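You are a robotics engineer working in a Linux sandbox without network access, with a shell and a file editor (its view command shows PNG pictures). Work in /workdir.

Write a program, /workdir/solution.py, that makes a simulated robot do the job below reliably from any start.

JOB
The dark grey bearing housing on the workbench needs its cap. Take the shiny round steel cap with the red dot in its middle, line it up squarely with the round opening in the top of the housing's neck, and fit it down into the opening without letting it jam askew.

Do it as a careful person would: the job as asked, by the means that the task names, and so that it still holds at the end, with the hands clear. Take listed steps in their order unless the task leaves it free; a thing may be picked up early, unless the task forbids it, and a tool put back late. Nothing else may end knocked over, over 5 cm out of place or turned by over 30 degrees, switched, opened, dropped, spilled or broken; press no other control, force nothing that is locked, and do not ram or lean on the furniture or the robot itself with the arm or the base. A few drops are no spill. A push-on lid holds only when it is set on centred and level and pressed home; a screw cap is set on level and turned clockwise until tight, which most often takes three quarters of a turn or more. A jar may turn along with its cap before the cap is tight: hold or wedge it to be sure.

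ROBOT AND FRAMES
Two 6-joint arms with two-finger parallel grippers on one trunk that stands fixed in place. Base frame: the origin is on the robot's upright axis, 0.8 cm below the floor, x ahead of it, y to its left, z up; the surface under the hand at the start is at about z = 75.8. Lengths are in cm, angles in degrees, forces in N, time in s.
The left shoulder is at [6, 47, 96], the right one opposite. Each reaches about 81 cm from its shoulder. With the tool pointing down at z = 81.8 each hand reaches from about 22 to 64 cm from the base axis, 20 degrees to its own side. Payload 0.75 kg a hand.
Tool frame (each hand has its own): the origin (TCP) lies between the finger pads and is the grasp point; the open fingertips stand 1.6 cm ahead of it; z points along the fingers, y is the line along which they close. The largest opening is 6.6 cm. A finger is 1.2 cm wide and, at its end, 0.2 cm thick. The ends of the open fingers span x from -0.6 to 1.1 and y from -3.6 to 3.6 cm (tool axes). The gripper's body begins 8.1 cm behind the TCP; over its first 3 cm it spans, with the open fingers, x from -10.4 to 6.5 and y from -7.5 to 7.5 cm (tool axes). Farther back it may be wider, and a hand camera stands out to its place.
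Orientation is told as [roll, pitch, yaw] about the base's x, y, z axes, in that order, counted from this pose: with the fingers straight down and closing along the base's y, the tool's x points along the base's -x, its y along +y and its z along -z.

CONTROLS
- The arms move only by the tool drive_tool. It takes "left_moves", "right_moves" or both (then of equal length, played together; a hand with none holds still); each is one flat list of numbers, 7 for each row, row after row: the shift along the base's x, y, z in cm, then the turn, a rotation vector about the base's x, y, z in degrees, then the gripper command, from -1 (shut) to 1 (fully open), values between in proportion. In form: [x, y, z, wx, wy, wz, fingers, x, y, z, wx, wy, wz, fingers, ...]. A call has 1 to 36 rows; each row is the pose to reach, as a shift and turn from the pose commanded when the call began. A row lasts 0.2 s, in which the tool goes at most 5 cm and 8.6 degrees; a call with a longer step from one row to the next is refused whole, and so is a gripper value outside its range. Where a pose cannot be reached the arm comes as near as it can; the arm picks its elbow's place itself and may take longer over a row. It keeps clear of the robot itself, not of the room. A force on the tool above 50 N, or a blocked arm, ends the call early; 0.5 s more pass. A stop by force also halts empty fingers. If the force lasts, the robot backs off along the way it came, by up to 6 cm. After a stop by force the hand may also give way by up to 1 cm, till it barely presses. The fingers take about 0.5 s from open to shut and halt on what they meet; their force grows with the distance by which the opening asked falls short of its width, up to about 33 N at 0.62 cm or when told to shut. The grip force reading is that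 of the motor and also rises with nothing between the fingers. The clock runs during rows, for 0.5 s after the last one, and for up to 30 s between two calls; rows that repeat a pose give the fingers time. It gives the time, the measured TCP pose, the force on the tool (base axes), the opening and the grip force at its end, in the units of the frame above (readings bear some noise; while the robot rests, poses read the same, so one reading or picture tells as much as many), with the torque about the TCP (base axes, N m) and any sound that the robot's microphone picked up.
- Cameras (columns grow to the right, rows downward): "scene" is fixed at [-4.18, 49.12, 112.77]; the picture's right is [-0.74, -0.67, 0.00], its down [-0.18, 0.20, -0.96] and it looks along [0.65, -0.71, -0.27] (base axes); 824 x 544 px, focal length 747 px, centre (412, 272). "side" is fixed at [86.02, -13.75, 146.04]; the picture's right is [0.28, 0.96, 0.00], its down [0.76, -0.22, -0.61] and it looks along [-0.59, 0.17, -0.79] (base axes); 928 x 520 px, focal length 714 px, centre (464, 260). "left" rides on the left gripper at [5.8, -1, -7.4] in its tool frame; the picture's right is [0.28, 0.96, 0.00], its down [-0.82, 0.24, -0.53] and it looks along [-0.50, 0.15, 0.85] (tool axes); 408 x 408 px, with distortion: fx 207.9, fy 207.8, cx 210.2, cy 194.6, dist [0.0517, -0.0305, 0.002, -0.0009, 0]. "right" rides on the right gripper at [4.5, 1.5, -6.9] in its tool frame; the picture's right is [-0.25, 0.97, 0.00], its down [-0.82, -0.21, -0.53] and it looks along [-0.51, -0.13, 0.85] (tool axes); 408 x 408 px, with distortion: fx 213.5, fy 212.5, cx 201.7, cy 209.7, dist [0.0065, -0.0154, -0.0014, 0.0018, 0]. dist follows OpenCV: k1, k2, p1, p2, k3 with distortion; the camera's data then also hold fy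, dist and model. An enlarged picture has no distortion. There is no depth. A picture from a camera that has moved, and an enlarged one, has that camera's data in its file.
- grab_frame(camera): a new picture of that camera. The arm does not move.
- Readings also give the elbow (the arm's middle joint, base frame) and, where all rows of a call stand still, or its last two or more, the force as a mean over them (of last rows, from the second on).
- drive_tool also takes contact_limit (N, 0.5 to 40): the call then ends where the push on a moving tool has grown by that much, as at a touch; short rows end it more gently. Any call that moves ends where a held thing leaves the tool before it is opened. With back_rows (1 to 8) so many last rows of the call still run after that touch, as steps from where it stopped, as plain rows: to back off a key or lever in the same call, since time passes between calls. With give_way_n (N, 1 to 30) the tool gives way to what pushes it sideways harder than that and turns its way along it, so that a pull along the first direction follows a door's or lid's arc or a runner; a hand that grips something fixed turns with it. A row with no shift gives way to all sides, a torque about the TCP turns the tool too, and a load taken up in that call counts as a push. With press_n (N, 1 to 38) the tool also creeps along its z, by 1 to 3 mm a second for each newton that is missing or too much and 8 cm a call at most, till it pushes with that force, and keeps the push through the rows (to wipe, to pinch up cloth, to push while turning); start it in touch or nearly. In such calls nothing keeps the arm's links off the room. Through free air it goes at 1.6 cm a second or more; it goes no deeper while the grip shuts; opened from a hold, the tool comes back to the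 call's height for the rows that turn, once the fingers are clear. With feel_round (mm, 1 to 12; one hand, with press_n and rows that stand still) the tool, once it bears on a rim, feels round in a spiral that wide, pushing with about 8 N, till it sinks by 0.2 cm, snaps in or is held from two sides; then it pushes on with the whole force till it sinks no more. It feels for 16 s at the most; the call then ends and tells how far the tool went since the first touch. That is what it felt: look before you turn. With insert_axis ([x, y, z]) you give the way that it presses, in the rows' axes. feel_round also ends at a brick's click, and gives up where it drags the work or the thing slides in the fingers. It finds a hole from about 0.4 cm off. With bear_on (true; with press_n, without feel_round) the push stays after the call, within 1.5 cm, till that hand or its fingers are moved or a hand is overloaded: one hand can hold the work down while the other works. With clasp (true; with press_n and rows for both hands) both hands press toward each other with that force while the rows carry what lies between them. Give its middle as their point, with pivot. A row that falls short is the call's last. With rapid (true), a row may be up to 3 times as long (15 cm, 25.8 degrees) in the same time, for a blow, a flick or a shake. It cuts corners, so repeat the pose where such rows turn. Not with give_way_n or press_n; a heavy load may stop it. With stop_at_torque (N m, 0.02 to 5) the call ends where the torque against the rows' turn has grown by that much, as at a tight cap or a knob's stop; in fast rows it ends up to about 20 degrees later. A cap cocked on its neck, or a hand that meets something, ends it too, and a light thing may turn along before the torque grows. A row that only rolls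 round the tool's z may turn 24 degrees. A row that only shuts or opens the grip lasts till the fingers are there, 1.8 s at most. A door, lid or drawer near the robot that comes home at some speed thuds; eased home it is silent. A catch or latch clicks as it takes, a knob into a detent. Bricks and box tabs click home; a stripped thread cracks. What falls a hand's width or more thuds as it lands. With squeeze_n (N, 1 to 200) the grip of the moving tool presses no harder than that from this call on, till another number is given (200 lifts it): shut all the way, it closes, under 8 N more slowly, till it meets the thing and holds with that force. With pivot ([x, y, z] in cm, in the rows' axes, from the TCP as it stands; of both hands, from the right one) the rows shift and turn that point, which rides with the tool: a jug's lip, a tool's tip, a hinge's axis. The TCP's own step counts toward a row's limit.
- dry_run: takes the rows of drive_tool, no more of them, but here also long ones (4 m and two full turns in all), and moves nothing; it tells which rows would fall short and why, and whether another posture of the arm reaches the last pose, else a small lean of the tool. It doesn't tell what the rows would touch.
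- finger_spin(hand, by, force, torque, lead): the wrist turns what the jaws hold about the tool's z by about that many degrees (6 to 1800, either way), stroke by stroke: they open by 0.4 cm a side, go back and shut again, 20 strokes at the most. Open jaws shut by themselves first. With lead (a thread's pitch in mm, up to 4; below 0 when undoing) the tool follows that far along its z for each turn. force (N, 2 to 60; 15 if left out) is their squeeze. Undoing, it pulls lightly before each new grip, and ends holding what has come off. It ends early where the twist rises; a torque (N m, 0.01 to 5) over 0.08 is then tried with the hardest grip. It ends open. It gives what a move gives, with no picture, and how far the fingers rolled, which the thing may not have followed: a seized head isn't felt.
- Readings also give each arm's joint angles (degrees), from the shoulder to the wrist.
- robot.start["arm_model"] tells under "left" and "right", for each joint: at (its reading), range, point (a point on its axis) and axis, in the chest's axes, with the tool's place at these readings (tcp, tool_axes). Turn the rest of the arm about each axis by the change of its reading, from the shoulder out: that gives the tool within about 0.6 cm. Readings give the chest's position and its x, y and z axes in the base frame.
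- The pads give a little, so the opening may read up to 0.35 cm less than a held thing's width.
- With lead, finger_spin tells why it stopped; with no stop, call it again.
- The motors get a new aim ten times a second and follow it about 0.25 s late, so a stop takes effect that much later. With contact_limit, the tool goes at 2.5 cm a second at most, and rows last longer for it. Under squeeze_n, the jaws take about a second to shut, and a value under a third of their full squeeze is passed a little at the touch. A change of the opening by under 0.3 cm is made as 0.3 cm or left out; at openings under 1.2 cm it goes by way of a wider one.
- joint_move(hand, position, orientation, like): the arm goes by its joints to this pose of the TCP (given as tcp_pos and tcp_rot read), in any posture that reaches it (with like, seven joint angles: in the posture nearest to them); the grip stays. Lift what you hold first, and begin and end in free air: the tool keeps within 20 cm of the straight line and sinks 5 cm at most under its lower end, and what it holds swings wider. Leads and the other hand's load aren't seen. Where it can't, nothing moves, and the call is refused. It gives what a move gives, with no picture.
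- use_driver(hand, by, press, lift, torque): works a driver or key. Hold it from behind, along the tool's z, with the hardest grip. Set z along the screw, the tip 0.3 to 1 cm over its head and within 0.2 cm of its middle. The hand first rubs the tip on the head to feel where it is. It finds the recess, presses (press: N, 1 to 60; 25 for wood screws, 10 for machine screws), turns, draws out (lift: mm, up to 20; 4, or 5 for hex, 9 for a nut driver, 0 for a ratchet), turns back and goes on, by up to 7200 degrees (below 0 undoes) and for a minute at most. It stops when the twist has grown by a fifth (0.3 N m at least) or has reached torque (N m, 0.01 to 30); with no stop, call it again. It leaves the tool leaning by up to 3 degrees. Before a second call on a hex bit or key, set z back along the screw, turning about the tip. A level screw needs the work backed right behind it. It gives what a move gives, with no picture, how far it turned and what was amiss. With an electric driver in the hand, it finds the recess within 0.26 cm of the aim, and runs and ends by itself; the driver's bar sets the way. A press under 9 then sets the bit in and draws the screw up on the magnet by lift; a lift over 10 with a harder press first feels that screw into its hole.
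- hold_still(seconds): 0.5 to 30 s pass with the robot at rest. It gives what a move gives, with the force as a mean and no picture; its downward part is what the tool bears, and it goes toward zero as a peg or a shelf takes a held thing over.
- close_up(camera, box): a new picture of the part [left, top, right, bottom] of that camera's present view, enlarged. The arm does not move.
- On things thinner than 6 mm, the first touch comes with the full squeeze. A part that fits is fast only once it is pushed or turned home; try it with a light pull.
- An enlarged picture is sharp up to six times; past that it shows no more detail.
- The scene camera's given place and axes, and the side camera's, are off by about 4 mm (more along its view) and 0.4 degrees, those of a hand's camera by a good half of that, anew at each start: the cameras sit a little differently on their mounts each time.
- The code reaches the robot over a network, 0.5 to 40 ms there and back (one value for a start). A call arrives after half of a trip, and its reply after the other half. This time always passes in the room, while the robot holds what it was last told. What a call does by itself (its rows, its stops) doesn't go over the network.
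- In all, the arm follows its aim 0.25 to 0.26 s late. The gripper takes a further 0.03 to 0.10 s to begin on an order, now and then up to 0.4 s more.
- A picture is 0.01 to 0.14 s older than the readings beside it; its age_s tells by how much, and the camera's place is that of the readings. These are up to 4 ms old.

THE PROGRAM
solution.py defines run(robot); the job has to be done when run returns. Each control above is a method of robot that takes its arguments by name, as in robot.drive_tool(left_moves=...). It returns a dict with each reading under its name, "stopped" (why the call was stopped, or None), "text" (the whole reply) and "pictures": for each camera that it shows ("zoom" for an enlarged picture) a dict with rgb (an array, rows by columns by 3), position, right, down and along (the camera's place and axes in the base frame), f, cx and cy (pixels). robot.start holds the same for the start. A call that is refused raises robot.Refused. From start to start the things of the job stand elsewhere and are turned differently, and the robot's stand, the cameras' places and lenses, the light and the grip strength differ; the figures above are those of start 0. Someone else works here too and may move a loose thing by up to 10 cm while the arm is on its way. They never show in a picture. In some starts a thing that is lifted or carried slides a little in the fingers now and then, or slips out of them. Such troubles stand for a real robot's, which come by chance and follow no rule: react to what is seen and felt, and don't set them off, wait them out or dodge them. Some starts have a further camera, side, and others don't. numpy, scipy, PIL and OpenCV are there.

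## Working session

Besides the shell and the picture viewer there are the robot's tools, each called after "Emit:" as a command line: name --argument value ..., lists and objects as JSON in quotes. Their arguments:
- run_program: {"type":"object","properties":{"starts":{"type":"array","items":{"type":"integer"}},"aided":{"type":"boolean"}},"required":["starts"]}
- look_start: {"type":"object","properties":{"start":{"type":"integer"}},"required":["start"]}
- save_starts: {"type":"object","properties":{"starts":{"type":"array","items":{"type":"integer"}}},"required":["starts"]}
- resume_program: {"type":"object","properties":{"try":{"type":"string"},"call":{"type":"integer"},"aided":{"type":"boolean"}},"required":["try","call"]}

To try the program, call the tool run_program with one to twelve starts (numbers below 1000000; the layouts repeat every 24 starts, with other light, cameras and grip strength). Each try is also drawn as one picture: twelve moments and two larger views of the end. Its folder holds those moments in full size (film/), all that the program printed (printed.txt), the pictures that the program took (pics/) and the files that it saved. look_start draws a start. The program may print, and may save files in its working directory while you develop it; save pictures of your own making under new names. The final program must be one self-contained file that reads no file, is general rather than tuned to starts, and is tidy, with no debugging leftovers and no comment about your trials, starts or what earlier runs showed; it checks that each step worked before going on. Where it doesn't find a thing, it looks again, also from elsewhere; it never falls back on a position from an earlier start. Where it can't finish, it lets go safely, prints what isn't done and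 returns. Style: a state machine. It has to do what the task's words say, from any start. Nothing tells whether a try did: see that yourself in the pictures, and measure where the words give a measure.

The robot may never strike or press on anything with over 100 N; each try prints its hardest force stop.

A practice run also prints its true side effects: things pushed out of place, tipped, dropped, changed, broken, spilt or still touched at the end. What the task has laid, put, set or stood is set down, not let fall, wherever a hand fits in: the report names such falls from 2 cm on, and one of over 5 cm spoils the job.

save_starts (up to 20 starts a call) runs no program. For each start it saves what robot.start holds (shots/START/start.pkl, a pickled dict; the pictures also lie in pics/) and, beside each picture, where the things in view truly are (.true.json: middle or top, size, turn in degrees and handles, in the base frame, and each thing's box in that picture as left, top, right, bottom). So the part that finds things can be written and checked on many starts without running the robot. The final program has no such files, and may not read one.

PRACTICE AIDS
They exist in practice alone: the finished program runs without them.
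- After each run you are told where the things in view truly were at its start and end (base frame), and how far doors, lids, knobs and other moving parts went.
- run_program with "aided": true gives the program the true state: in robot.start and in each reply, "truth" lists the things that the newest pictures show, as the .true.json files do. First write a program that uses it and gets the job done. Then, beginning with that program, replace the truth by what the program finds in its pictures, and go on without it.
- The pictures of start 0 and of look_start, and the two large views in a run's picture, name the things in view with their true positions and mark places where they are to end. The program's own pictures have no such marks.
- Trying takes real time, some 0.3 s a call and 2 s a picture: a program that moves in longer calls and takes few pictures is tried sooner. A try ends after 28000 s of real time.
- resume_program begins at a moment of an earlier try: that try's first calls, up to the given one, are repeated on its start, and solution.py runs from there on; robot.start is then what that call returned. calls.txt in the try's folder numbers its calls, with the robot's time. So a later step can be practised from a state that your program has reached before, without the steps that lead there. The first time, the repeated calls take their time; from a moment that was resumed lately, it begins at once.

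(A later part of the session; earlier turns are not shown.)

```bash
cd /workdir; wc -l src/*.py; cat src/f_job.py
```

```text
   79 src/a_head.py
  108 src/b_view.py
  175 src/c_part.py
   52 src/d_fingers.py
  296 src/e_arm.py
  558 src/f_job.py
 1268 total
# ---------------------------------------------------------------- planning

GRIP_DEPTH = 0.6        # fingertips below the cap's top: its lower half stays free to enter the bore
APPROACH_WIDTH = 6.0
EASY_LEAN = 18          # beyond this lean of the tool, the other hand first brings the cap nearer
LEANS = np.arange(0, 46, 3)
SPARE_REACH = 2.5
ROBOT_FRONT = 17.5      # the hand stays ahead of this x, clear of the robot's own frame
MOST_TILT = 4.0         # degrees between the axes of cap and bore that still count as square


class BenchMap:
    """How far each spot near a point of the bench is from anything that isn't bare wood."""

    def __init__(self, view, hidden, cap, level):
        self.sheet = sheet = Sheet(np.append(cap.top[:2], level), UP, 36.0, 0.25)
        pixels = view.project(sheet.points)
        seen = view.shows(pixels) & (view.depth(sheet.points) > 1) & ~hidden(sheet.points)
        warmth = cv2.GaussianBlur(sample(view.warmth, pixels), (0, 0), 1.0)
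        light = sample(view.smooth(1.0), pixels).mean(-1)
        off_cap = flat_distance(sheet.points, cap.top)
        round_cap = seen & (off_cap > 3.5) & (off_cap < 9.0)
        wood, lit = np.median(warmth[round_cap]), np.median(light[round_cap])
        steel = np.median(sample(view.warmth, view.project(cap.top + spokes_round(cap.axis, 24)[None])))
        bare = (warmth > min(steel + 0.3 * (wood - steel), wood - 0.05)) & (warmth < wood + 0.16)
        bare &= np.abs(light - lit) < 0.55
        bare |= view.behind([cap_body(cap, 0.5)])(sheet.points)
        taken = ndimage.binary_opening(seen & ~bare, np.ones((3, 3)))
        self.to_things = ndimage.distance_transform_edt(~taken) * sheet.cell
        self.surely_free = ndimage.distance_transform_edt(seen & ~taken) * sheet.cell
        trace("map", wood, steel, image=np.hstack([sample(view.rgb, pixels), sample(view.rgb, pixels) * (seen & ~taken)[..., None]]))

    def room_at(self, points):
        cells = (points - self.sheet.points[0, 0]) @ np.array(across(UP)).T / self.sheet.cell
        return sample(np.float32(self.to_things), cells[None]).min()


def cap_body(cap, margin):
    rim = (CAP.radius + margin) * spokes_round(cap.axis, 24)
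    return np.concatenate([cap.top + rim + margin * cap.axis, cap.top + rim - CAP.height * cap.axis])


def hand_outline(width):
    """Points on the outside of the gripper and its camera, from between the fingertips, in tool axes."""
    levels = ((0.15, (-0.5, 0.5), 0.2), (-1.5, (-1.0, 0.9), 0.9), (-3.0, (-1.6, 1.2), 1.6), (-6.0, (-2.5, 3.0), 2.8))
    fingers = [(x, side * (width / 2 + y), z) for z, xs, thick in levels
               for x in xs for y in (0, thick) for side in (-1, 1)]
    body = [(x, y, -9.7) for x in np.linspace(-10.7, 6.2, 8) for y in np.linspace(-7.5, 7.5, 7)]
    return np.array(fingers + body + [(5.5, y, -8.0) for y in (-2.5, 0.0, 2.5)])


def least_lean(arm, tip):
    """The smallest lean at which the arm reaches the point with ease, or infinity."""
    return next((lean for lean in LEANS if arm.spare_reach(tip, arm.facing(tip, lean)) >= SPARE_REACH), np.inf)


def choose_grasp(arm, cap, housing, goal, bench):
    """Lean and twist of a grasp that is clear of the housing and other things and reaches the goal, or None."""
    outline = hand_outline(APPROACH_WIDTH)
    tip = cap.top - GRIP_DEPTH * cap.axis
    needed = min(least_lean(arm, goal), LEANS[-1])
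    wanted = np.clip(EASY_LEAN, needed, needed + 9)     # leaves reach to spare, should the cap turn in the fingers
    options = []
    for lean, twist in itertools.product(range(-30, 46, 3), range(-90, 91, 15)):
        rotation = turn(swing(UP, cap.axis)) @ arm.facing(tip, lean, twist)
        points = tip + outline @ rotation.T
        spare = arm.spare_reach(tip, rotation)
        clear = HOUSING.clearance(housing, points)
        lowest_of_body = points[outline[:, 2] < -5, 2].min() - (housing.top[2] - HOUSING.height)
        if spare < 1.0 or clear < -0.2 or lowest_of_body < 1.5:
            continue
        room = bench.room_at(points[outline[:, 2] > -2]) if bench else np.inf
        eye = tip + rotation @ (arm.camera.mount_place - arm.fingers.tip)
        unseen = HOUSING.blocks(housing, cap.top + spokes_round(cap.axis, 12), eye, grow=0.3).mean()
        cost = abs(lean - wanted) + 2 * max(0, needed - lean) + 0.12 * abs(twist) + 10 * max(0, SPARE_REACH - spare)
        cost += 40 * max(0, 1.2 - clear) + 8 * max(0, 0.8 - room) + 15 * max(0, ROBOT_FRONT - points[:, 0].min())
        options.append((cost + 150 * unseen, lean, twist))
    return min(options)[1:] if options else None


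def choose_vantage(arm, housing):
    """A pose in reach from which the hand's camera looks down the bore."""
    options = []
    for lean, twist, slant in itertools.product(range(-12, 37, 6), range(-90, 91, 30), (0, 6, 12)):
        rotation = arm.facing(housing.top, lean, twist)
        along = rotation @ arm.camera.mount_axes[2]
        sight = turn(np.radians(slant) * unit(swing(-UP, along))) @ -UP
        tip = housing.top - 13.0 * sight - rotation @ (arm.camera.mount_place - arm.fingers.tip)
        cost = slant + 0.08 * abs(twist) + 0.2 * abs(lean) + 3 * max(0, degrees_between(sight, along) - 24)
        options.append((cost + 30 * max(0, 1.5 - arm.spare_reach(tip, rotation)), tip, rotation))
    return min(options, key=lambda option: option[0])[1:]


def leaning_cap(housing, low_side, tilt):
    """The pose of a cap that stands on its edge on the bore's floor, tilted (degrees) down toward low_side."""
    sine, cosine = np.sin(np.radians(tilt)), np.cos(np.radians(tilt))
    axis = cosine * housing.axis + sine * low_side
    middle = housing.top + (CAP.radius * sine + CAP.height / 2 * cosine - HOUSING.BORE_DEPTH) * housing.axis
    return Pose(middle + CAP.height / 2 * axis, axis)


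def choose_straddle(arm, tip, direction):
    """The most upright tool rotation in reach at which the fingers close along this level direction."""
    closing = arm.facing(tip, 0)[:, 1]
    twist = swing(closing, direction if closing @ direction > 0 else -direction)
    rotations = [arm.facing(tip, lean) @ turn(-twist) for lean in LEANS]
    return next((rotation for rotation in rotations if arm.spare_reach(tip, rotation) > 1.2), rotations[-1])


# ---------------------------------------------------------------- the job

class Job:
    """The state machine. Each state does a step, checks it and returns the next state."""

    MOST_STEPS = 120
    MOST_PUSHES = 4

    def __init__(self, robot):
        self.robot = robot
        self.arms = [Arm(robot, side) for side in ("left", "right")]
        self.fixed = [Camera(robot, name) for name in ("side", "scene") if name in robot.start["pictures"]]
        self.arm = self.arms[0]     # the arm at work
        self.cap = None             # last seen poses, base frame
        self.housing = None
        self.angles = None          # lean and twist of the chosen grasp
        self.held = None            # the cap's pose from the fingertips, in tool axes, while it is held
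        self.relay = False          # whether the arm at work only brings the cap to the other one
        self.spot = None            # where the cap's top will be when it is set down
        self.pushes = 0             # how often a leaning cap has been pressed
        self.problem = "the cap is not in the housing"

    def run(self):
        state = self.survey
        for _ in range(self.MOST_STEPS):
            print("state:", state.__name__)
            trace("STATE", state.__name__)
            state = self.attempt(state)
            if state is None:
                break
        self.withdraw()
        print(f"NOT DONE: {self.problem}." if self.problem else "Done: the cap lies level at the bottom of the bore.")

    def attempt(self, state):
        try:
            return state()
        except (Blocked, self.robot.Refused) as reason:
            print("interrupted:", reason)
            trace("INTERRUPTED", reason)
            return self.recover

    def withdraw(self):
        """Set down what is still held and take both hands clear."""
        if self.held is not None:
            self.attempt(self.set_down)
        self.attempt(self.let_go)
        self.attempt(self.park_both)

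    # ---- states

    def survey(self):
        """Find the housing and the cap."""
        housing = self.find(HOUSING)
        if housing is None:
            return self.give_up("the housing was not found")
        self.housing = housing
        self.cap = self.find(CAP, roam=False)
        return self.plan if self.cap else self.inspect

    def plan(self):
        """Choose the hand that takes the cap, and whether it can take it all the way."""
        at_bore = [least_lean(arm, self.housing.top + 2 * UP) for arm in self.arms]
        at_cap = [least_lean(arm, self.cap.top) for arm in self.arms]
        both = np.maximum(at_bore, at_cap)
        fitter = self.arms.index(self.nearest_arm(self.housing.top))
        trace("plan", at_bore, at_cap)
        if not np.isfinite([min(at_bore), min(at_cap)]).all():
            return self.give_up("the cap or the housing is out of reach")
        self.relay = both.min() > max(EASY_LEAN, at_bore[fitter] + 9, at_cap[1 - fitter])
        self.arm = self.arms[1 - fitter if self.relay else int(np.argmin(both))]
        self.park(self.other_arm())
        return self.choose_spot if self.relay else self.approach

    def choose_spot(self):
        """Look for bare bench that both hands reach."""
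        arm, other = self.arm, self.other_arm()
        viewpoint = self.housing.top + [-6.0, (self.cap.top[1] - self.housing.top[1]) / 2, 14.0]
        viewpoint += 6 * unit((arm.chain.shoulder - viewpoint) * [1, 1, 0])
        self.travel(arm, viewpoint, arm.facing(viewpoint, 0))
        self.see_loose_cap(doubt=4.0)
        bench = self.map_bench()
        spots = bench.sheet.points + CAP.height * UP
        stretch = np.maximum(flat_distance(spots, other.chain.shoulder), flat_distance(spots, arm.chain.shoulder) - 1)
        cost = np.maximum(stretch, arm.chain.stretch - 5) + 2 * np.maximum(0, 7 - bench.surely_free)
        cost += 0.1 * flat_distance(spots, self.cap.top) + 2 * np.maximum(0, 15 - flat_distance(spots, self.housing.top))
        cost[bench.surely_free < 3.5] = np.inf
        if not np.isfinite(cost.min()):
            return self.give_up("no free place was found to pass the cap to the other hand")
        self.spot = spots[np.unravel_index(np.argmin(cost), cost.shape)]
        trace("spot", self.spot, cost.min())
        return self.approach

    def approach(self):
        """Go over the cap and choose how to take it."""
        arm = self.arm
        arm.grip = 2 * APPROACH_WIDTH / WIDEST - 1
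        lean = min(least_lean(arm, self.cap.top), LEANS[-1])
        self.travel(arm, np.append(self.cap.top[:2], self.safe_height()), arm.facing(self.cap.top, lean))
        self.housing = self.recheck(HOUSING, self.housing) or self.find(HOUSING, roam=False) or self.housing
        if not self.see_loose_cap(doubt=2.5):
            return self.look_for_cap
        bench = self.map_bench()
        goal = self.spot if self.relay else self.housing.top + 2 * UP
        self.angles = choose_grasp(arm, self.cap, self.housing, goal, bench if self.lies_flat(self.cap) else None)
        trace("grasp", arm.side, self.angles, arm.fingers.tip, arm.fingers.support)
        if self.angles is None:
            return self.give_up("the cap lies where the fingers cannot take it")
        for height in (3.0, 0.6):
            arm.move(*self.pose_over_cap(height), pace=1.2)
            if not self.see_loose_cap(doubt=1.2):
                return self.look_for_cap
            if arm.fingers.support < 0.7:
                arm.see_fingers(arm.camera.picture())
        arm.settle(*self.pose_over_cap(0.5), sideways=0.3, vertical=0.4, tilt=2.0, tries=4)
        return self.grasp

    def grasp(self):
        """Bring the fingertips down beside the cap's upper half, shut them and see how it sits between them."""
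        arm = self.arm
        for _ in range(4):
            for _ in range(4):
                if arm.settle(*self.pose_over_cap(-GRIP_DEPTH), sideways=0.15, vertical=0.1, tilt=1.5, tries=8):
                    break
                if not self.see_loose_cap(doubt=0.8):
                    return self.look_for_cap
            if self.spot is None or (self.lies_flat(self.cap) and not self.relay):
                self.spot = self.cap.top
            self.held = self.cap.moved(arm.rotation.T, arm.tip, np.zeros(3))
            arm.open_to(0.0)
            if not self.see_held_cap():
                return self.look_for_cap
            trace("DEPTH", self.grip_depth(), self.held.polar(np.zeros(3)))
            if self.grip_depth() > GRIP_DEPTH - 0.15 and (self.relay or self.hold_is_fit(margin=0.1)):
                return self.set_down if self.relay else self.carry
            self.held = None
            arm.open_to(APPROACH_WIDTH)
            if not self.see_loose_cap(doubt=0.8):
                break
        return self.look_for_cap

    def set_down(self):
        """Put the cap on the bench, for the other hand or for a better grip."""
        arm = self.arm
        way = np.linspace(arm.tip, self.spot, 20)
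        low = flat_distance(way, self.housing.top).min() > 13.0 and arm.tip[2] < self.housing.top[2]
        tip, rotation = self.pose_over_spot(3.0)
        height = tip[2] if low else self.safe_height()
        arm.rise_to(height)
        arm.move(np.append(tip[:2], height), rotation)
        arm.move(*self.pose_over_spot(0.9), pace=1.2)
        if not self.see_held_cap():
            return self.look_for_cap
        arm.press_down(self.pose_over_spot(-1.5)[0][2])
        self.cap = Pose(arm.tip + arm.rotation @ self.held.top, UP)
        trace("SET", self.cap.top - self.spot)
        self.let_go()
        return self.plan if self.see_loose_cap(doubt=2.5) else self.look_for_cap

    def carry(self):
        """Take the cap over the bore, until the hand's camera shows both."""
        arm = self.arm
        tip, rotation = self.pose_to_hold(Pose(self.housing.top + (CAP.height + 3.0) * UP, UP))
        if arm.spare_reach(tip, rotation) < 0.9:
            return self.set_down
        self.travel(arm, tip, rotation)
        if not self.see_held_cap():
            return self.look_for_cap
        if not self.see_cap_and_bore(doubt=3.0):
            return self.look_for_housing
        self.housing = arm.level_by(self.housing)
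        return self.line_up

    def line_up(self):
        """Hold the cap square to the bore, a little above it."""
        arm = self.arm
        tip, rotation = self.pose_in_bore(0.8)
        if arm.spare_reach(tip, rotation) < 0.9 or not self.hold_is_fit():
            return self.set_down
        arm.rise_to(tip[2] + 0.3)
        arm.move(tip, rotation, pace=0.8)
        return self.insert

    def insert(self):
        """Lower the cap in small steps, centring it before each, until the fingertips are at the rim."""
        arm = self.arm
        bears = False
        for _ in range(25):
            if not self.see_cap_and_bore(doubt=0.8):
                return self.recover
            off_axis, gap = self.housing.polar(self.cap.top - CAP.height * self.cap.axis)
            tilt = degrees_between(self.cap.axis, self.housing.axis)
            entered = gap + CAP.radius * np.sin(np.radians(tilt)) < -0.12
            trace("INS", "off", off_axis, "gap", gap, "tilt", tilt, "depth", self.grip_depth(), bears)
            if tilt > MOST_TILT:
                return self.line_up
            if entered:
                if bears or gap < self.grip_depth() - CAP.height + 0.2:
                    return self.release
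            elif bears or (gap < -0.05 and off_axis > 0.1):
                return self.line_up
            elif gap >= -0.05:
                tip, rotation = self.pose_in_bore(0.0)
                hover = tip + np.clip(gap, 0.25, 0.5) * arm.arc()
                if not arm.settle(hover, rotation, sideways=0.065, vertical=0.3, tilt=1.5, tries=10):
                    continue
            bears = not arm.sink()
        return self.recover

    def release(self):
        """Open the fingers, so that the cap slides on down the bore."""
        self.let_go()
        return self.inspect

    def inspect(self):
        """Look for the cap in the bore and on the neck."""
        self.arm = arm = self.nearest_arm(self.housing.top)
        self.park(self.other_arm())
        self.travel(arm, *choose_vantage(arm, self.housing))
        if not self.see_housing():
            return self.survey
        self.cap = self.see_cap_in_bore()
        if self.cap is None:
            return self.search_bench
        height = self.housing.polar(self.cap.top)[1]
        trace("RESULT", height, degrees_between(self.cap.axis, UP))
        if height < CAP.height - HOUSING.BORE_DEPTH + 0.4 and degrees_between(self.cap.axis, UP) < 16.0:
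            self.problem = None
            return None
        return self.plan if height > 0.3 else self.press_flat

    def press_flat(self):
        """The cap leans in the bore: one finger presses its high side down, the other braces the housing."""
        if self.pushes == self.MOST_PUSHES:
            return self.give_up("the cap is askew in the bore")
        self.pushes += 1
        arm = self.arm
        high_side = -unit(self.cap.axis * [1, 1, 0])
        rotation = choose_straddle(arm, self.housing.top + 3.0 * high_side, high_side)
        arm.grip = 1.0
        for radius, height in ((2.7, 3.0), (2.7, 0.5), (2.7, -2.0), (3.0, -2.5)):
            tip = self.housing.top + radius * high_side + height * UP
            arm.move(tip, rotation, pace=0.8)
            arm.settle(tip, rotation, sideways=0.2, vertical=0.2, tilt=2.5, tries=5)
            if height > 0 and not self.see_housing():
                return self.look_for_cap
            trace("PUSH", (arm.tip - self.housing.top) @ np.array([high_side, np.cross(UP, high_side), UP]).T, truth_now(self.robot, arm))
        for width in (4.2, 3.7, 3.3):
            arm.grip_to(width)
            arm.press_down(self.housing.top[2] - 3.2)
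            trace("PUSH", (arm.tip - self.housing.top) @ np.array([high_side, np.cross(UP, high_side), UP]).T, arm.width, truth_now(self.robot, arm))
        arm.move(arm.tip + 1.0 * UP, arm.rotation, pace=0.8)
        arm.grip_to(APPROACH_WIDTH)
        return self.inspect

    def search_bench(self):
        """Look for the cap from other places."""
        self.cap = self.find(CAP)
        return self.plan if self.cap else self.give_up("the cap was not found")

    def look_for_cap(self):
        """The cap is not where it was, or has left the fingers."""
        self.let_go()
        return self.survey

    def look_for_housing(self):
        """The housing is not under the held cap."""
        housing = self.find(HOUSING)
        if housing is None:
            return self.give_up("the housing was not found again")
        self.housing = housing
        return self.carry

    def recover(self):
        """Back away upward and take stock."""
        self.arm.move(self.arm.tip + 2.5 * UP, self.arm.rotation, pace=1.0)
        if self.held is None or not self.see_held_cap():
            return self.look_for_cap
        return self.set_down if self.relay else self.carry

    def give_up(self, problem):
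        self.problem = problem

    # ---- moving

    def other_arm(self):
        return self.arms[1 - self.arms.index(self.arm)]

    def nearest_arm(self, point):
        return min(self.arms, key=lambda arm: flat_distance(arm.chain.shoulder, point))

    def safe_height(self):
        return (self.housing.top[2] if self.housing else BENCH_ABOUT + HOUSING.height + 1.0) + 3.5

    def travel(self, arm, tip, rotation):
        arm.rise_to(self.safe_height())
        arm.move(tip, rotation)

    def park(self, arm):
        tip = arm.chain.shoulder * [1, 0.62, 1] + [24.0, 0.0, 4.0]
        if np.linalg.norm(arm.tip - tip) > 3.0:
            self.travel(arm, tip, arm.facing(tip, 0))

    def park_both(self):
        self.park(self.arm)
        self.park(self.other_arm())

    def let_go(self):
        if self.held is not None:
            self.held = None
            self.arm.open_to(2 * CAP.radius + 1.0)
        self.arm.rise_to(self.safe_height())

    def pose_over_cap(self, height):
        """Fingertip position and tool rotation of the chosen grasp, at this height over the cap's top."""
        rotation = turn(swing(UP, self.cap.axis)) @ self.arm.facing(self.cap.top, *self.angles)
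        corner = TIP_HALF_WIDTH * abs(rotation[:, 0] @ self.cap.axis)
        return self.cap.top + (height + corner) * self.cap.axis, rotation

    def pose_to_hold(self, cap):
        """Fingertip position and tool rotation that give the held cap this pose."""
        rotation = self.arm.facing(cap.top, 0)
        rotation = turn(swing(rotation @ self.held.axis, cap.axis)) @ rotation
        return cap.top - rotation @ self.held.top, rotation

    def pose_in_bore(self, height):
        """The same, for the cap's underside at this height over the rim, on the bore's axis."""
        return self.pose_to_hold(Pose(self.housing.top + (height + CAP.height) * self.housing.axis, self.housing.axis))

    def pose_over_spot(self, height):
        """The same, for the cap at this height over its spot on the bench, as level as the reach allows."""
        for lean in LEANS:
            pose = self.pose_to_hold(Pose(self.spot + height * UP, -self.arm.facing(self.spot, lean)[:, 2]))
            if self.arm.spare_reach(*pose) > 1.2:
                break
        return pose

    # ---- seeing

    def recheck(self, part, pose):
        return next(filter(None, (camera.measure(part, pose) for camera in self.fixed)), None)

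    def search(self, camera, part):
        """Look over the bench with one camera and examine the likeliest places."""
        bench = self.housing.top[2] - HOUSING.height if self.housing else BENCH_ABOUT
        view = camera.picture()
        sheet = Sheet(np.array([45.0, 0.0, bench + part.height]), UP, 42.0, 0.25)
        places = sheet.peaks(part.likeness(view, sheet, view.behind(camera.in_front())), 3)
        return next(filter(None, (camera.measure(part, Pose(top, UP)) for _, top in places)), None)

    def viewpoints(self, roam):
        """The cameras as they stand, then the free hands' cameras from other places."""
        yield from self.fixed
        yield self.arm.camera
        yield self.other_arm().camera
        if not roam:
            return
        self.park_both()
        yield from self.fixed
        for arm in self.arms:
            if arm is self.arm and self.held is not None:
                continue
            for x, y in ((24.0, 8.0), (38.0, 6.0), (44.0, 22.0)):
                tip = np.array([x, y * np.sign(arm.chain.shoulder[1]), self.safe_height() + 10.0])
                self.travel(arm, tip, arm.facing(tip, 0))
                yield arm.camera
            self.park(arm)

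    def find(self, part, roam=True):
        return next(filter(None, (self.search(camera, part) for camera in self.viewpoints(roam))), None)

    def map_bench(self):
        view = self.arm.camera.picture()
        self.arm.see_fingers(view)
        level = self.cap.top[2] - CAP.height if self.lies_flat(self.cap) else self.housing.top[2] - HOUSING.height
        return BenchMap(view, view.behind(self.arm.camera.in_front()), self.cap, level)

    def lies_flat(self, cap):
        radius, height = self.housing.polar(cap.top)
        return degrees_between(cap.axis, UP) < 9.0 and radius > 8.5 and height < -4.0

    def see_housing(self):
        """Measure the housing from the hand at work; False if it is no longer about where it was."""
        housing = self.arm.camera.measure(HOUSING, self.housing)
        if housing is not None:
            self.housing = self.arm.level_by(housing)
        return housing is not None

    def see_loose_cap(self, doubt):
        """Measure the cap from the hand at work; False if it is no longer about where it was."""
        cap = self.arm.camera.measure(CAP, self.cap, doubt)
        if cap is not None:
            self.cap = self.arm.level_by(cap) if self.lies_flat(cap) else cap
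        return cap is not None

    def see_held_cap(self, view=None):
        """Measure how the cap sits in the fingers; False if they don't hold it."""
        arm = self.arm
        if not 1.6 * CAP.radius < arm.width < 2.2 * CAP.radius:
            return False
        view = view or arm.camera.close_up(arm.tip, 3.5)
        hidden = view.behind(arm.camera.in_front())
        cap = CAP.locate(view, self.held.moved(arm.rotation, np.zeros(3), arm.tip), hidden, 0.8)
        trace("held", cap, cap.moved(arm.rotation.T, arm.tip, np.zeros(3)), arm.width, view=view, items=[(CAP, cap)], hidden=hidden)
        if cap.support < CAP.least_support:
            return False
        self.cap, self.held = cap, cap.moved(arm.rotation.T, arm.tip, np.zeros(3))
        return True

    def see_cap_and_bore(self, doubt):
        """Measure the held cap and the housing in one picture."""
        camera = self.arm.camera
        view = camera.close_up(self.housing.top, HOUSING.radius + doubt)
        if view is None or not self.see_held_cap(view):
            return False
        hidden = view.behind(camera.in_front() + [cap_body(self.cap, 0.08)])
        housing = HOUSING.locate(view, self.housing, hidden, doubt)
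        trace("bore", housing, view=view, items=[(HOUSING, housing)], hidden=hidden)
        if housing.support < HOUSING.least_support:
            return False
        self.housing = housing
        return True

    def see_cap_in_bore(self):
        """The cap's pose if it is seen in the bore with its dot up, flat or leaning, else None."""
        camera, housing = self.arm.camera, self.housing
        view = camera.close_up(housing.top, 3.0) or camera.picture()
        fingers = view.behind(camera.in_front())

        def hidden(points):
            return fingers(points) | HOUSING.blocks(housing, points, view.eye)

        guesses = [leaning_cap(housing, side, tilt) for side in spokes_round(housing.axis, 16) for tilt in range(0, 81, 10)]
        cap = max((CAP.fit(view, guess, hidden, 0.2) for guess in guesses), key=lambda pose: pose.support)
        trace("BORE", cap, truth_now(self.robot, self.arm), view=view, items=[(CAP, cap)], hidden=hidden)
        trace("SAVE", pickle.dump((view.rgb, view.eye, view.axes, view.focal, view.middle, housing.top, housing.axis), open("bore%d.pkl" % _n[0], "wb")))
        return cap if cap.support >= CAP.least_support / 2 else None     # its low half lies in the dark

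    def grip_depth(self):
        """How far below the held cap's top the lowest corner of a fingertip is."""
        corners = np.array([(x * TIP_HALF_WIDTH, y * CAP.radius, 0.0) for x in (-1, 1) for y in (-1, 1)])
        return -self.held.polar(corners)[1].min()

    def hold_is_fit(self, margin=0.0):
        """Whether enough of the cap stands out of the fingers to guide it in the bore."""
        return self.grip_depth() < CAP.height - 0.24 - margin and self.held.polar(np.zeros(3))[0] < 0.9 - 3 * margin


def run(robot):
    Job(robot).run()
```

```bash
cd /workdir; cat src/a_head.py src/e_arm.py; cat my/build.py
```

```text
"""Fit the steel cap into the bore of the bearing housing.

Both parts are bodies of revolution, so their poses are found by fitting their
circular edges in the pictures. Near the work, the hand's camera sees the
fingertips, the cap and the bore at once, and the arm is steered by what lies
between them, not by its own readings. Lengths are in cm.
"""
import itertools
from dataclasses import dataclass
from functools import cached_property

import cv2
import numpy as np
from scipy import ndimage
from scipy.spatial.transform import Rotation

UP = np.array([0.0, 0.0, 1.0])
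TOOL_DOWN = np.diag([-1.0, 1.0, -1.0])
BENCH_ABOUT = 75.8          # rough bench height, to begin a search with


# ---------------------------------------------------------------- geometry

def unit(v):
    return v / (np.linalg.norm(v, axis=-1, keepdims=True) + 1e-12)


def turn(rotvec):
    return Rotation.from_rotvec(rotvec).as_matrix()


def rotvec_of(matrix):
    return Rotation.from_matrix(matrix).as_rotvec()


def swing(a, b):
    """The shortest rotation vector that takes direction a to direction b."""
    cross = np.cross(a, b)
    return unit(cross) * np.arctan2(np.linalg.norm(cross), a @ b)


def degrees_between(a, b):
    return float(np.degrees(np.linalg.norm(swing(a, b))))


def across(axis):
    """Two unit vectors square to the axis and to each other."""
    first = unit(np.cross(axis, [0.0, 1.0, 0.0] if abs(axis[1]) < 0.9 else UP))
    return first, np.cross(axis, first)


def spokes_round(axis, count):
    """Unit vectors evenly spread round the axis."""
    first, second = across(axis)
    angle = (np.arange(count)[:, None] + 0.5) * 2 * np.pi / count
    return np.cos(angle) * first + np.sin(angle) * second


def flat_distance(a, b):
    return np.linalg.norm((np.asarray(a) - np.asarray(b))[..., :2], axis=-1)


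@dataclass
class Pose:
    """A round part: the middle of its top, its axis, and how well it was seen."""
    top: np.ndarray
    axis: np.ndarray
    support: float = 0.0

    def moved(self, rotation, origin_from, origin_to):
        return Pose(origin_to + rotation @ (self.top - origin_from), rotation @ self.axis, self.support)

    def polar(self, points):
        """Distance from the axis and height above the top."""
        offset = points - self.top
        height = offset @ self.axis
        return np.sqrt(np.maximum((offset ** 2).sum(-1) - height ** 2, 0.0)), height


# ---------------------------------------------------------------- cameras and arms

class Blocked(Exception):
    """A move was ended early."""


class Camera:
    """A camera that stands still."""

    doubt = 1.5     # how far from its expected place a part may appear, in cm

    def __init__(self, robot, name):
        self.robot, self.name = robot, name
        self.whole = View(robot.start["pictures"][name])

    def _placed(self, view):
        return view

    def lens(self):
        """The camera's present geometry (with an old picture)."""
        return self.whole

    def in_front(self):
        """Convex bodies known to hide things from this camera."""
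        return []

    def picture(self):
        return self._placed(View(self.robot.grab_frame(camera=self.name)["pictures"][self.name]))

    def close_up(self, point, radius):
        """An enlarged view of the ball round the point, or None if that is out of sight."""
        lens = self.lens()
        middle = lens.project(point)
        if lens.depth(point) < 2.0 or not lens.shows(middle):
            return None
        rim = lens.project(point + radius * spokes_round(unit(point - lens.eye), 12))
        low = np.clip(np.minimum(rim.min(0), middle - 24), 0, lens.size)
        high = np.clip(np.maximum(rim.max(0), middle + 24), 0, lens.size)
        reply = self.robot.close_up(camera=self.name, box=[int(v) for v in (*low, *high)])
        return self._placed(View(reply["pictures"]["zoom"]))

    def measure(self, part, guess, doubt=None):
        """The part's pose if it is seen near the guess, else None."""
        doubt = doubt or self.doubt
        view = self.close_up(guess.top, part.radius + doubt + 0.5)
        if view is None:
            return None
        pose = part.locate(view, guess, view.behind(self.in_front()), doubt)
        trace("measure", self.name, part.name, pose, view=view, items=[(part, pose)])
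        return pose if pose.support >= part.least_support else None


class HandCamera(Camera):
    """The camera on a gripper. Each of its pictures also tells where the arm now is."""

    doubt = 2.5

    def __init__(self, arm):
        super().__init__(arm.robot, arm.side)
        self.arm = arm
        self.mount_place = (self.whole.eye - arm.position) @ arm.rotation
        self.mount_axes = self.whole.axes @ arm.rotation

    def _mounted(self, view):
        view.eye = self.arm.position + self.arm.rotation @ self.mount_place
        view.axes = self.mount_axes @ self.arm.rotation.T
        return view

    def _placed(self, view):
        self.arm.rotation_read = view.axes.T @ self.mount_axes
        self.arm.position = view.eye - self.arm.rotation_read @ self.mount_place
        return self._mounted(view)

    def lens(self):
        return self._mounted(self.whole)

    def in_front(self):
        return self.arm.fingers.bodies(self.arm.position, self.arm.rotation, self.arm.width)


class Chain:
    """The kinematics of an arm's six moving joints."""

    MOVING = [0, 1, 3, 4, 5, 6]

    def __init__(self, start, side):
        model = start["arm_model"][side]
        chest, axes = np.array(start["chest position"]), np.array(start["chest axes"])
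        self.rest = np.radians(model["at"])[self.MOVING]
        self.pivots = np.array(model["point"])[self.MOVING] @ axes + chest
        self.axes = unit(np.array(model["axis"])[self.MOVING] @ axes)
        self.position = np.array(model["tcp"]) @ axes + chest
        self.rotation = Rotation.from_matrix((np.array(model["tool_axes"]) @ axes).T).as_matrix()
        self.shoulder, elbow, wrist = self.pivots[[1, 2, 4]]
        self.stretch = np.linalg.norm(elbow - self.shoulder) + np.linalg.norm(wrist - elbow)
        self.hand_length = np.linalg.norm(self.position - wrist)

    def forward(self, joints):
        """The tool's position, rotation and Jacobian."""
        rotation, shift, axes, pivots = np.eye(3), np.zeros(3), [], []
        for pivot, axis, step in zip(self.pivots, self.axes, turn(self.axes * (joints - self.rest)[:, None])):
            axes.append(rotation @ axis)
            pivots.append(rotation @ pivot + shift)
            rotation, shift = rotation @ step, shift + rotation @ (pivot - step @ pivot)
        position = rotation @ self.position + shift
        return position, rotation @ self.rotation, np.hstack([np.cross(axes, position - np.array(pivots)), axes]).T

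    def spare_reach(self, position, rotation):
        return self.stretch - np.linalg.norm(position - self.hand_length * rotation[:, 2] - self.shoulder)

    def inverse(self, position, rotation, joints):
        """Joint angles for the pose, drawn toward the shoulder if it is out of reach."""
        inward = unit((self.shoulder - position) * [1, 1, 0])
        position = position + 1.2 * max(0.0, 0.6 - self.spare_reach(position, rotation)) * inward
        for _ in range(40):
            at, turned, jacobian = self.forward(joints)
            step = np.linalg.lstsq(jacobian, np.append(position - at, rotvec_of(rotation @ turned.T)), rcond=None)[0]
            largest = np.abs(step).max()
            if largest < 1e-6:
                break
            joints = joints + step * min(1.0, 0.15 / largest)
        return joints


class Arm:
    """One arm. Its joints stick, so each is led across its dead band whenever it reverses."""

    DEAD_BAND = np.radians([0.24, 2.2, 0.5, 0.4, 0.45, 0.4])
    JERK = np.radians([0.08, 0.16, 0.16, 0.16, 0.2, 0.12])      # how unevenly a joint follows a small step
    SHOULDER = 1
    MOST_ROWS = 36
    FIRM, LIGHT = 200, 4    # squeeze, N
    MOST_LAG = 0.9      # how much farther than in free air the aim may lie below the hand

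    def __init__(self, robot, side):
        self.robot, self.side = robot, side
        self.chain = Chain(robot.start, side)
        self.skew = np.eye(3)               # the tool's true rotation against the one that is read
        self.aim = self.chain.rest.copy()   # commanded joint angles
        self.wind = self.DEAD_BAND / 2      # where each aim lies within its dead band
        self.grip = 1.0
        self._take(robot.start)
        self.free_lag = self._lag()
        self.camera = HandCamera(self)
        self.fingers = Fingers()
        self.see_fingers(self.camera.whole)

    def _take(self, readings):
        self.position, angles, self.width, joints = (
            np.array(readings[f"{self.side}_{name}"], float) for name in ("tcp_pos", "tcp_rot", "grip_width", "joint angles"))
        self.rotation_read = Rotation.from_euler("xyz", angles, degrees=True).as_matrix() @ TOOL_DOWN
        self.joints_read = np.radians(joints)[Chain.MOVING]

    @property
    def rotation(self):
        return self.rotation_read @ self.skew

    @property
    def tip(self):
        return self.position + self.rotation @ self.fingers.tip

    def see_fingers(self, view):
        self.fingers.calibrate(view, self.position, self.rotation, self.width)

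    def level_by(self, pose):
        """Correct the tool's read tilt by a part known to stand upright; returns its corrected pose."""
        correction = turn(swing(pose.axis, UP))
        self.skew = self.rotation_read.T @ correction @ self.rotation
        return pose.moved(correction, self.position, self.position)

    def facing(self, point, lean, twist=0.0):
        """Tool rotation over a point: fingers down, leaning away from the shoulder, turned by twist."""
        outward = point - self.chain.shoulder
        heading = np.degrees(np.arctan2(outward[1], outward[0])) + twist
        return Rotation.from_euler("yz", [-lean, heading], degrees=True).as_matrix() @ TOOL_DOWN

    def spare_reach(self, tip, rotation):
        return self.chain.spare_reach(tip - rotation @ self.fingers.tip, rotation @ self.skew.T)

    def _joints_for(self, tip, rotation, seed):
        return self.chain.inverse(tip - rotation @ self.fingers.tip, rotation @ self.skew.T, seed)

    def _joints(self):
        return self._joints_for(self.tip, self.rotation, self.joints_read)

    def _jacobian(self):
        """How the fingertips shift and the tool turns with each joint."""
        jacobian = self.chain.forward(self._joints())[2]
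        jacobian[:3] += np.cross(jacobian[3:].T, self.tip - self.position).T
        return jacobian

    def _lag(self):
        return self.position[2] - self.chain.forward(self.aim - self.wind)[0][2]

    def bears(self):
        """Whether the hand rests on something."""
        return self._lag() - self.free_lag > self.MOST_LAG

    def _send(self, plan, squeeze=FIRM):
        """Command one pair of aim and wind in each row."""
        for first in range(0, len(plan), self.MOST_ROWS):
            origin, turned, _ = self.chain.forward(self.aim)
            part, rows = plan[first:first + self.MOST_ROWS], []
            for aim, _ in part:
                position, rotation, _ = self.chain.forward(aim)
                rows += [*(position - origin), *np.degrees(rotvec_of(rotation @ turned.T)), self.grip]
            reply = self.robot.drive_tool(squeeze_n=squeeze, **{f"{self.side}_moves": [float(v) for v in rows]})
            self._take(reply)
            self.aim, self.wind = part[-1]
            if reply["stopped"]:
                self.aim, self.wind = self._joints(), self.DEAD_BAND / 2
                raise Blocked(reply["stopped"])

    def _play(self, steps):
        """Turn the joints by these steps, one in each row."""
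        aim, wind, plan = self.aim, self.wind, []
        for step in steps:
            wound = np.where(np.abs(step) < 1e-4, wind, (step > 0) * self.DEAD_BAND)
            aim, wind = aim + step + wound - wind, wound
            plan.append((aim, wind))
        self._send(plan)

    def move(self, tip, rotation, pace=2.0):
        """Take the fingertips straight through free air to a pose, at a mean of pace cm a row."""
        start, turned = self.tip, self.rotation
        spin = rotvec_of(rotation @ turned.T)
        count = 2 + int(max(np.linalg.norm(tip - start) / pace, np.degrees(np.linalg.norm(spin)) / 3.0))
        path = [self._joints()]
        for share in (1 - np.cos(np.linspace(0, np.pi, count + 1)[1:])) / 2:
            path.append(self._joints_for(start + share * (tip - start), turn(share * spin) @ turned, path[-1]))
        self._play([*np.diff(path, axis=0), np.zeros(6)])
        self.free_lag = self._lag()
        trace("move", self.side, tip, self.tip - tip, np.degrees(rotvec_of(self.rotation @ rotation.T)), self.free_lag)

    def rise_to(self, height):
        if self.tip[2] < height - 0.5:
            self.move(np.append(self.tip[:2], height), self.rotation)

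    def arc(self):
        """The way that the shoulder alone takes the fingertips, for each cm upward."""
        way = self._jacobian()[:3, self.SHOULDER]
        return way / way[2]

    def sink(self):
        """Lower the hand a little by the shoulder alone, which disturbs its place least; False if it bears."""
        start = self.tip[2]
        step = -0.15 * np.eye(6)[self.SHOULDER] / self._jacobian()[2, self.SHOULDER]
        while self.tip[2] > start - 0.08:
            if self.bears():
                return False
            self._play([step])
            trace("  sink", self.tip, self._lag() - self.free_lag)
        return True

    def press_down(self, lowest):
        """Sink until the hand bears, or the fingertips are at this height."""
        while self.tip[2] > lowest and self.sink():
            pass

    def settle(self, tip, rotation, sideways, vertical, tilt, tries):
        """Nudge the hand toward the pose; True if it was within these bounds (cm, degrees) to begin with."""
        weights = np.diag(1 / np.array([sideways, sideways, vertical, *np.radians([tilt, tilt, 8.0])]))
        weights[:2, 2] = -self.arc()[:2] / sideways
        for done in range(tries):
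            error = weights @ np.append(tip - self.tip, rotvec_of(rotation @ self.rotation.T))
            if max(np.linalg.norm(error[:2]), abs(error[2]), np.linalg.norm(error[3:5])) < 1:
                return done == 0
            if error[2] < 0 and self.bears():
                raise Blocked("the hand rests on something")
            step = self._best_step(weights @ self._jacobian(), error)
            rows = 1 + int(np.degrees(np.abs(step).max()) / 2.0)
            self._play([step / rows] * rows)
            trace("  nudge", np.degrees(step), self.tip - tip, np.degrees(rotvec_of(self.rotation @ rotation.T)), self._lag() - self.free_lag)
        return False

    def _best_step(self, jacobian, error):
        """The step that should leave the least error, given that each joint it uses adds some of its own."""
        options = []
        for used in itertools.islice(itertools.product((0, 1), repeat=6), 1, None):
            step = np.linalg.lstsq(jacobian * used, error, rcond=None)[0] * used
            crossing = np.abs((step > 0) * self.DEAD_BAND - self.wind)
            scatter = (self.JERK + 0.06 * crossing + 0.1 * np.abs(step)) * used
            options.append((np.sum((jacobian @ step - error) ** 2) + 0.3 * np.sum((jacobian * scatter) ** 2), step))
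        return min(options, key=lambda option: option[0])[1]

    def grip_to(self, width):
        self.grip = 2 * width / WIDEST - 1
        self._send([(self.aim, self.wind)] * 5)

    def open_to(self, width):
        """Move the fingers. Joints and grip are eased first, so that neither hand nor cap springs away."""
        self._send([(self.aim - self.wind + self.DEAD_BAND / 2, self.DEAD_BAND / 2)] * 3, self.LIGHT)
        self.grip = 2 * width / WIDEST - 1
        self._send([(self.aim, self.wind)] * 4, self.LIGHT if width else self.FIRM)


import glob,sys,re
s=''.join(open(f).read() for f in sorted(glob.glob('/workdir/src/[a-z]_*.py')))
if 'final' in sys.argv: s=re.sub(r'(?m)^ *trace\(.*\n','',s)
else:
    s+=open('/workdir/my/debug_tail.py').read()
    for x in sys.argv[1:]: s+=open('/workdir/my/'+x).read()
compile(s,'solution.py','exec'); open('/workdir/solution.py','w').write(s); print(len(s.splitlines()),'lines')
```

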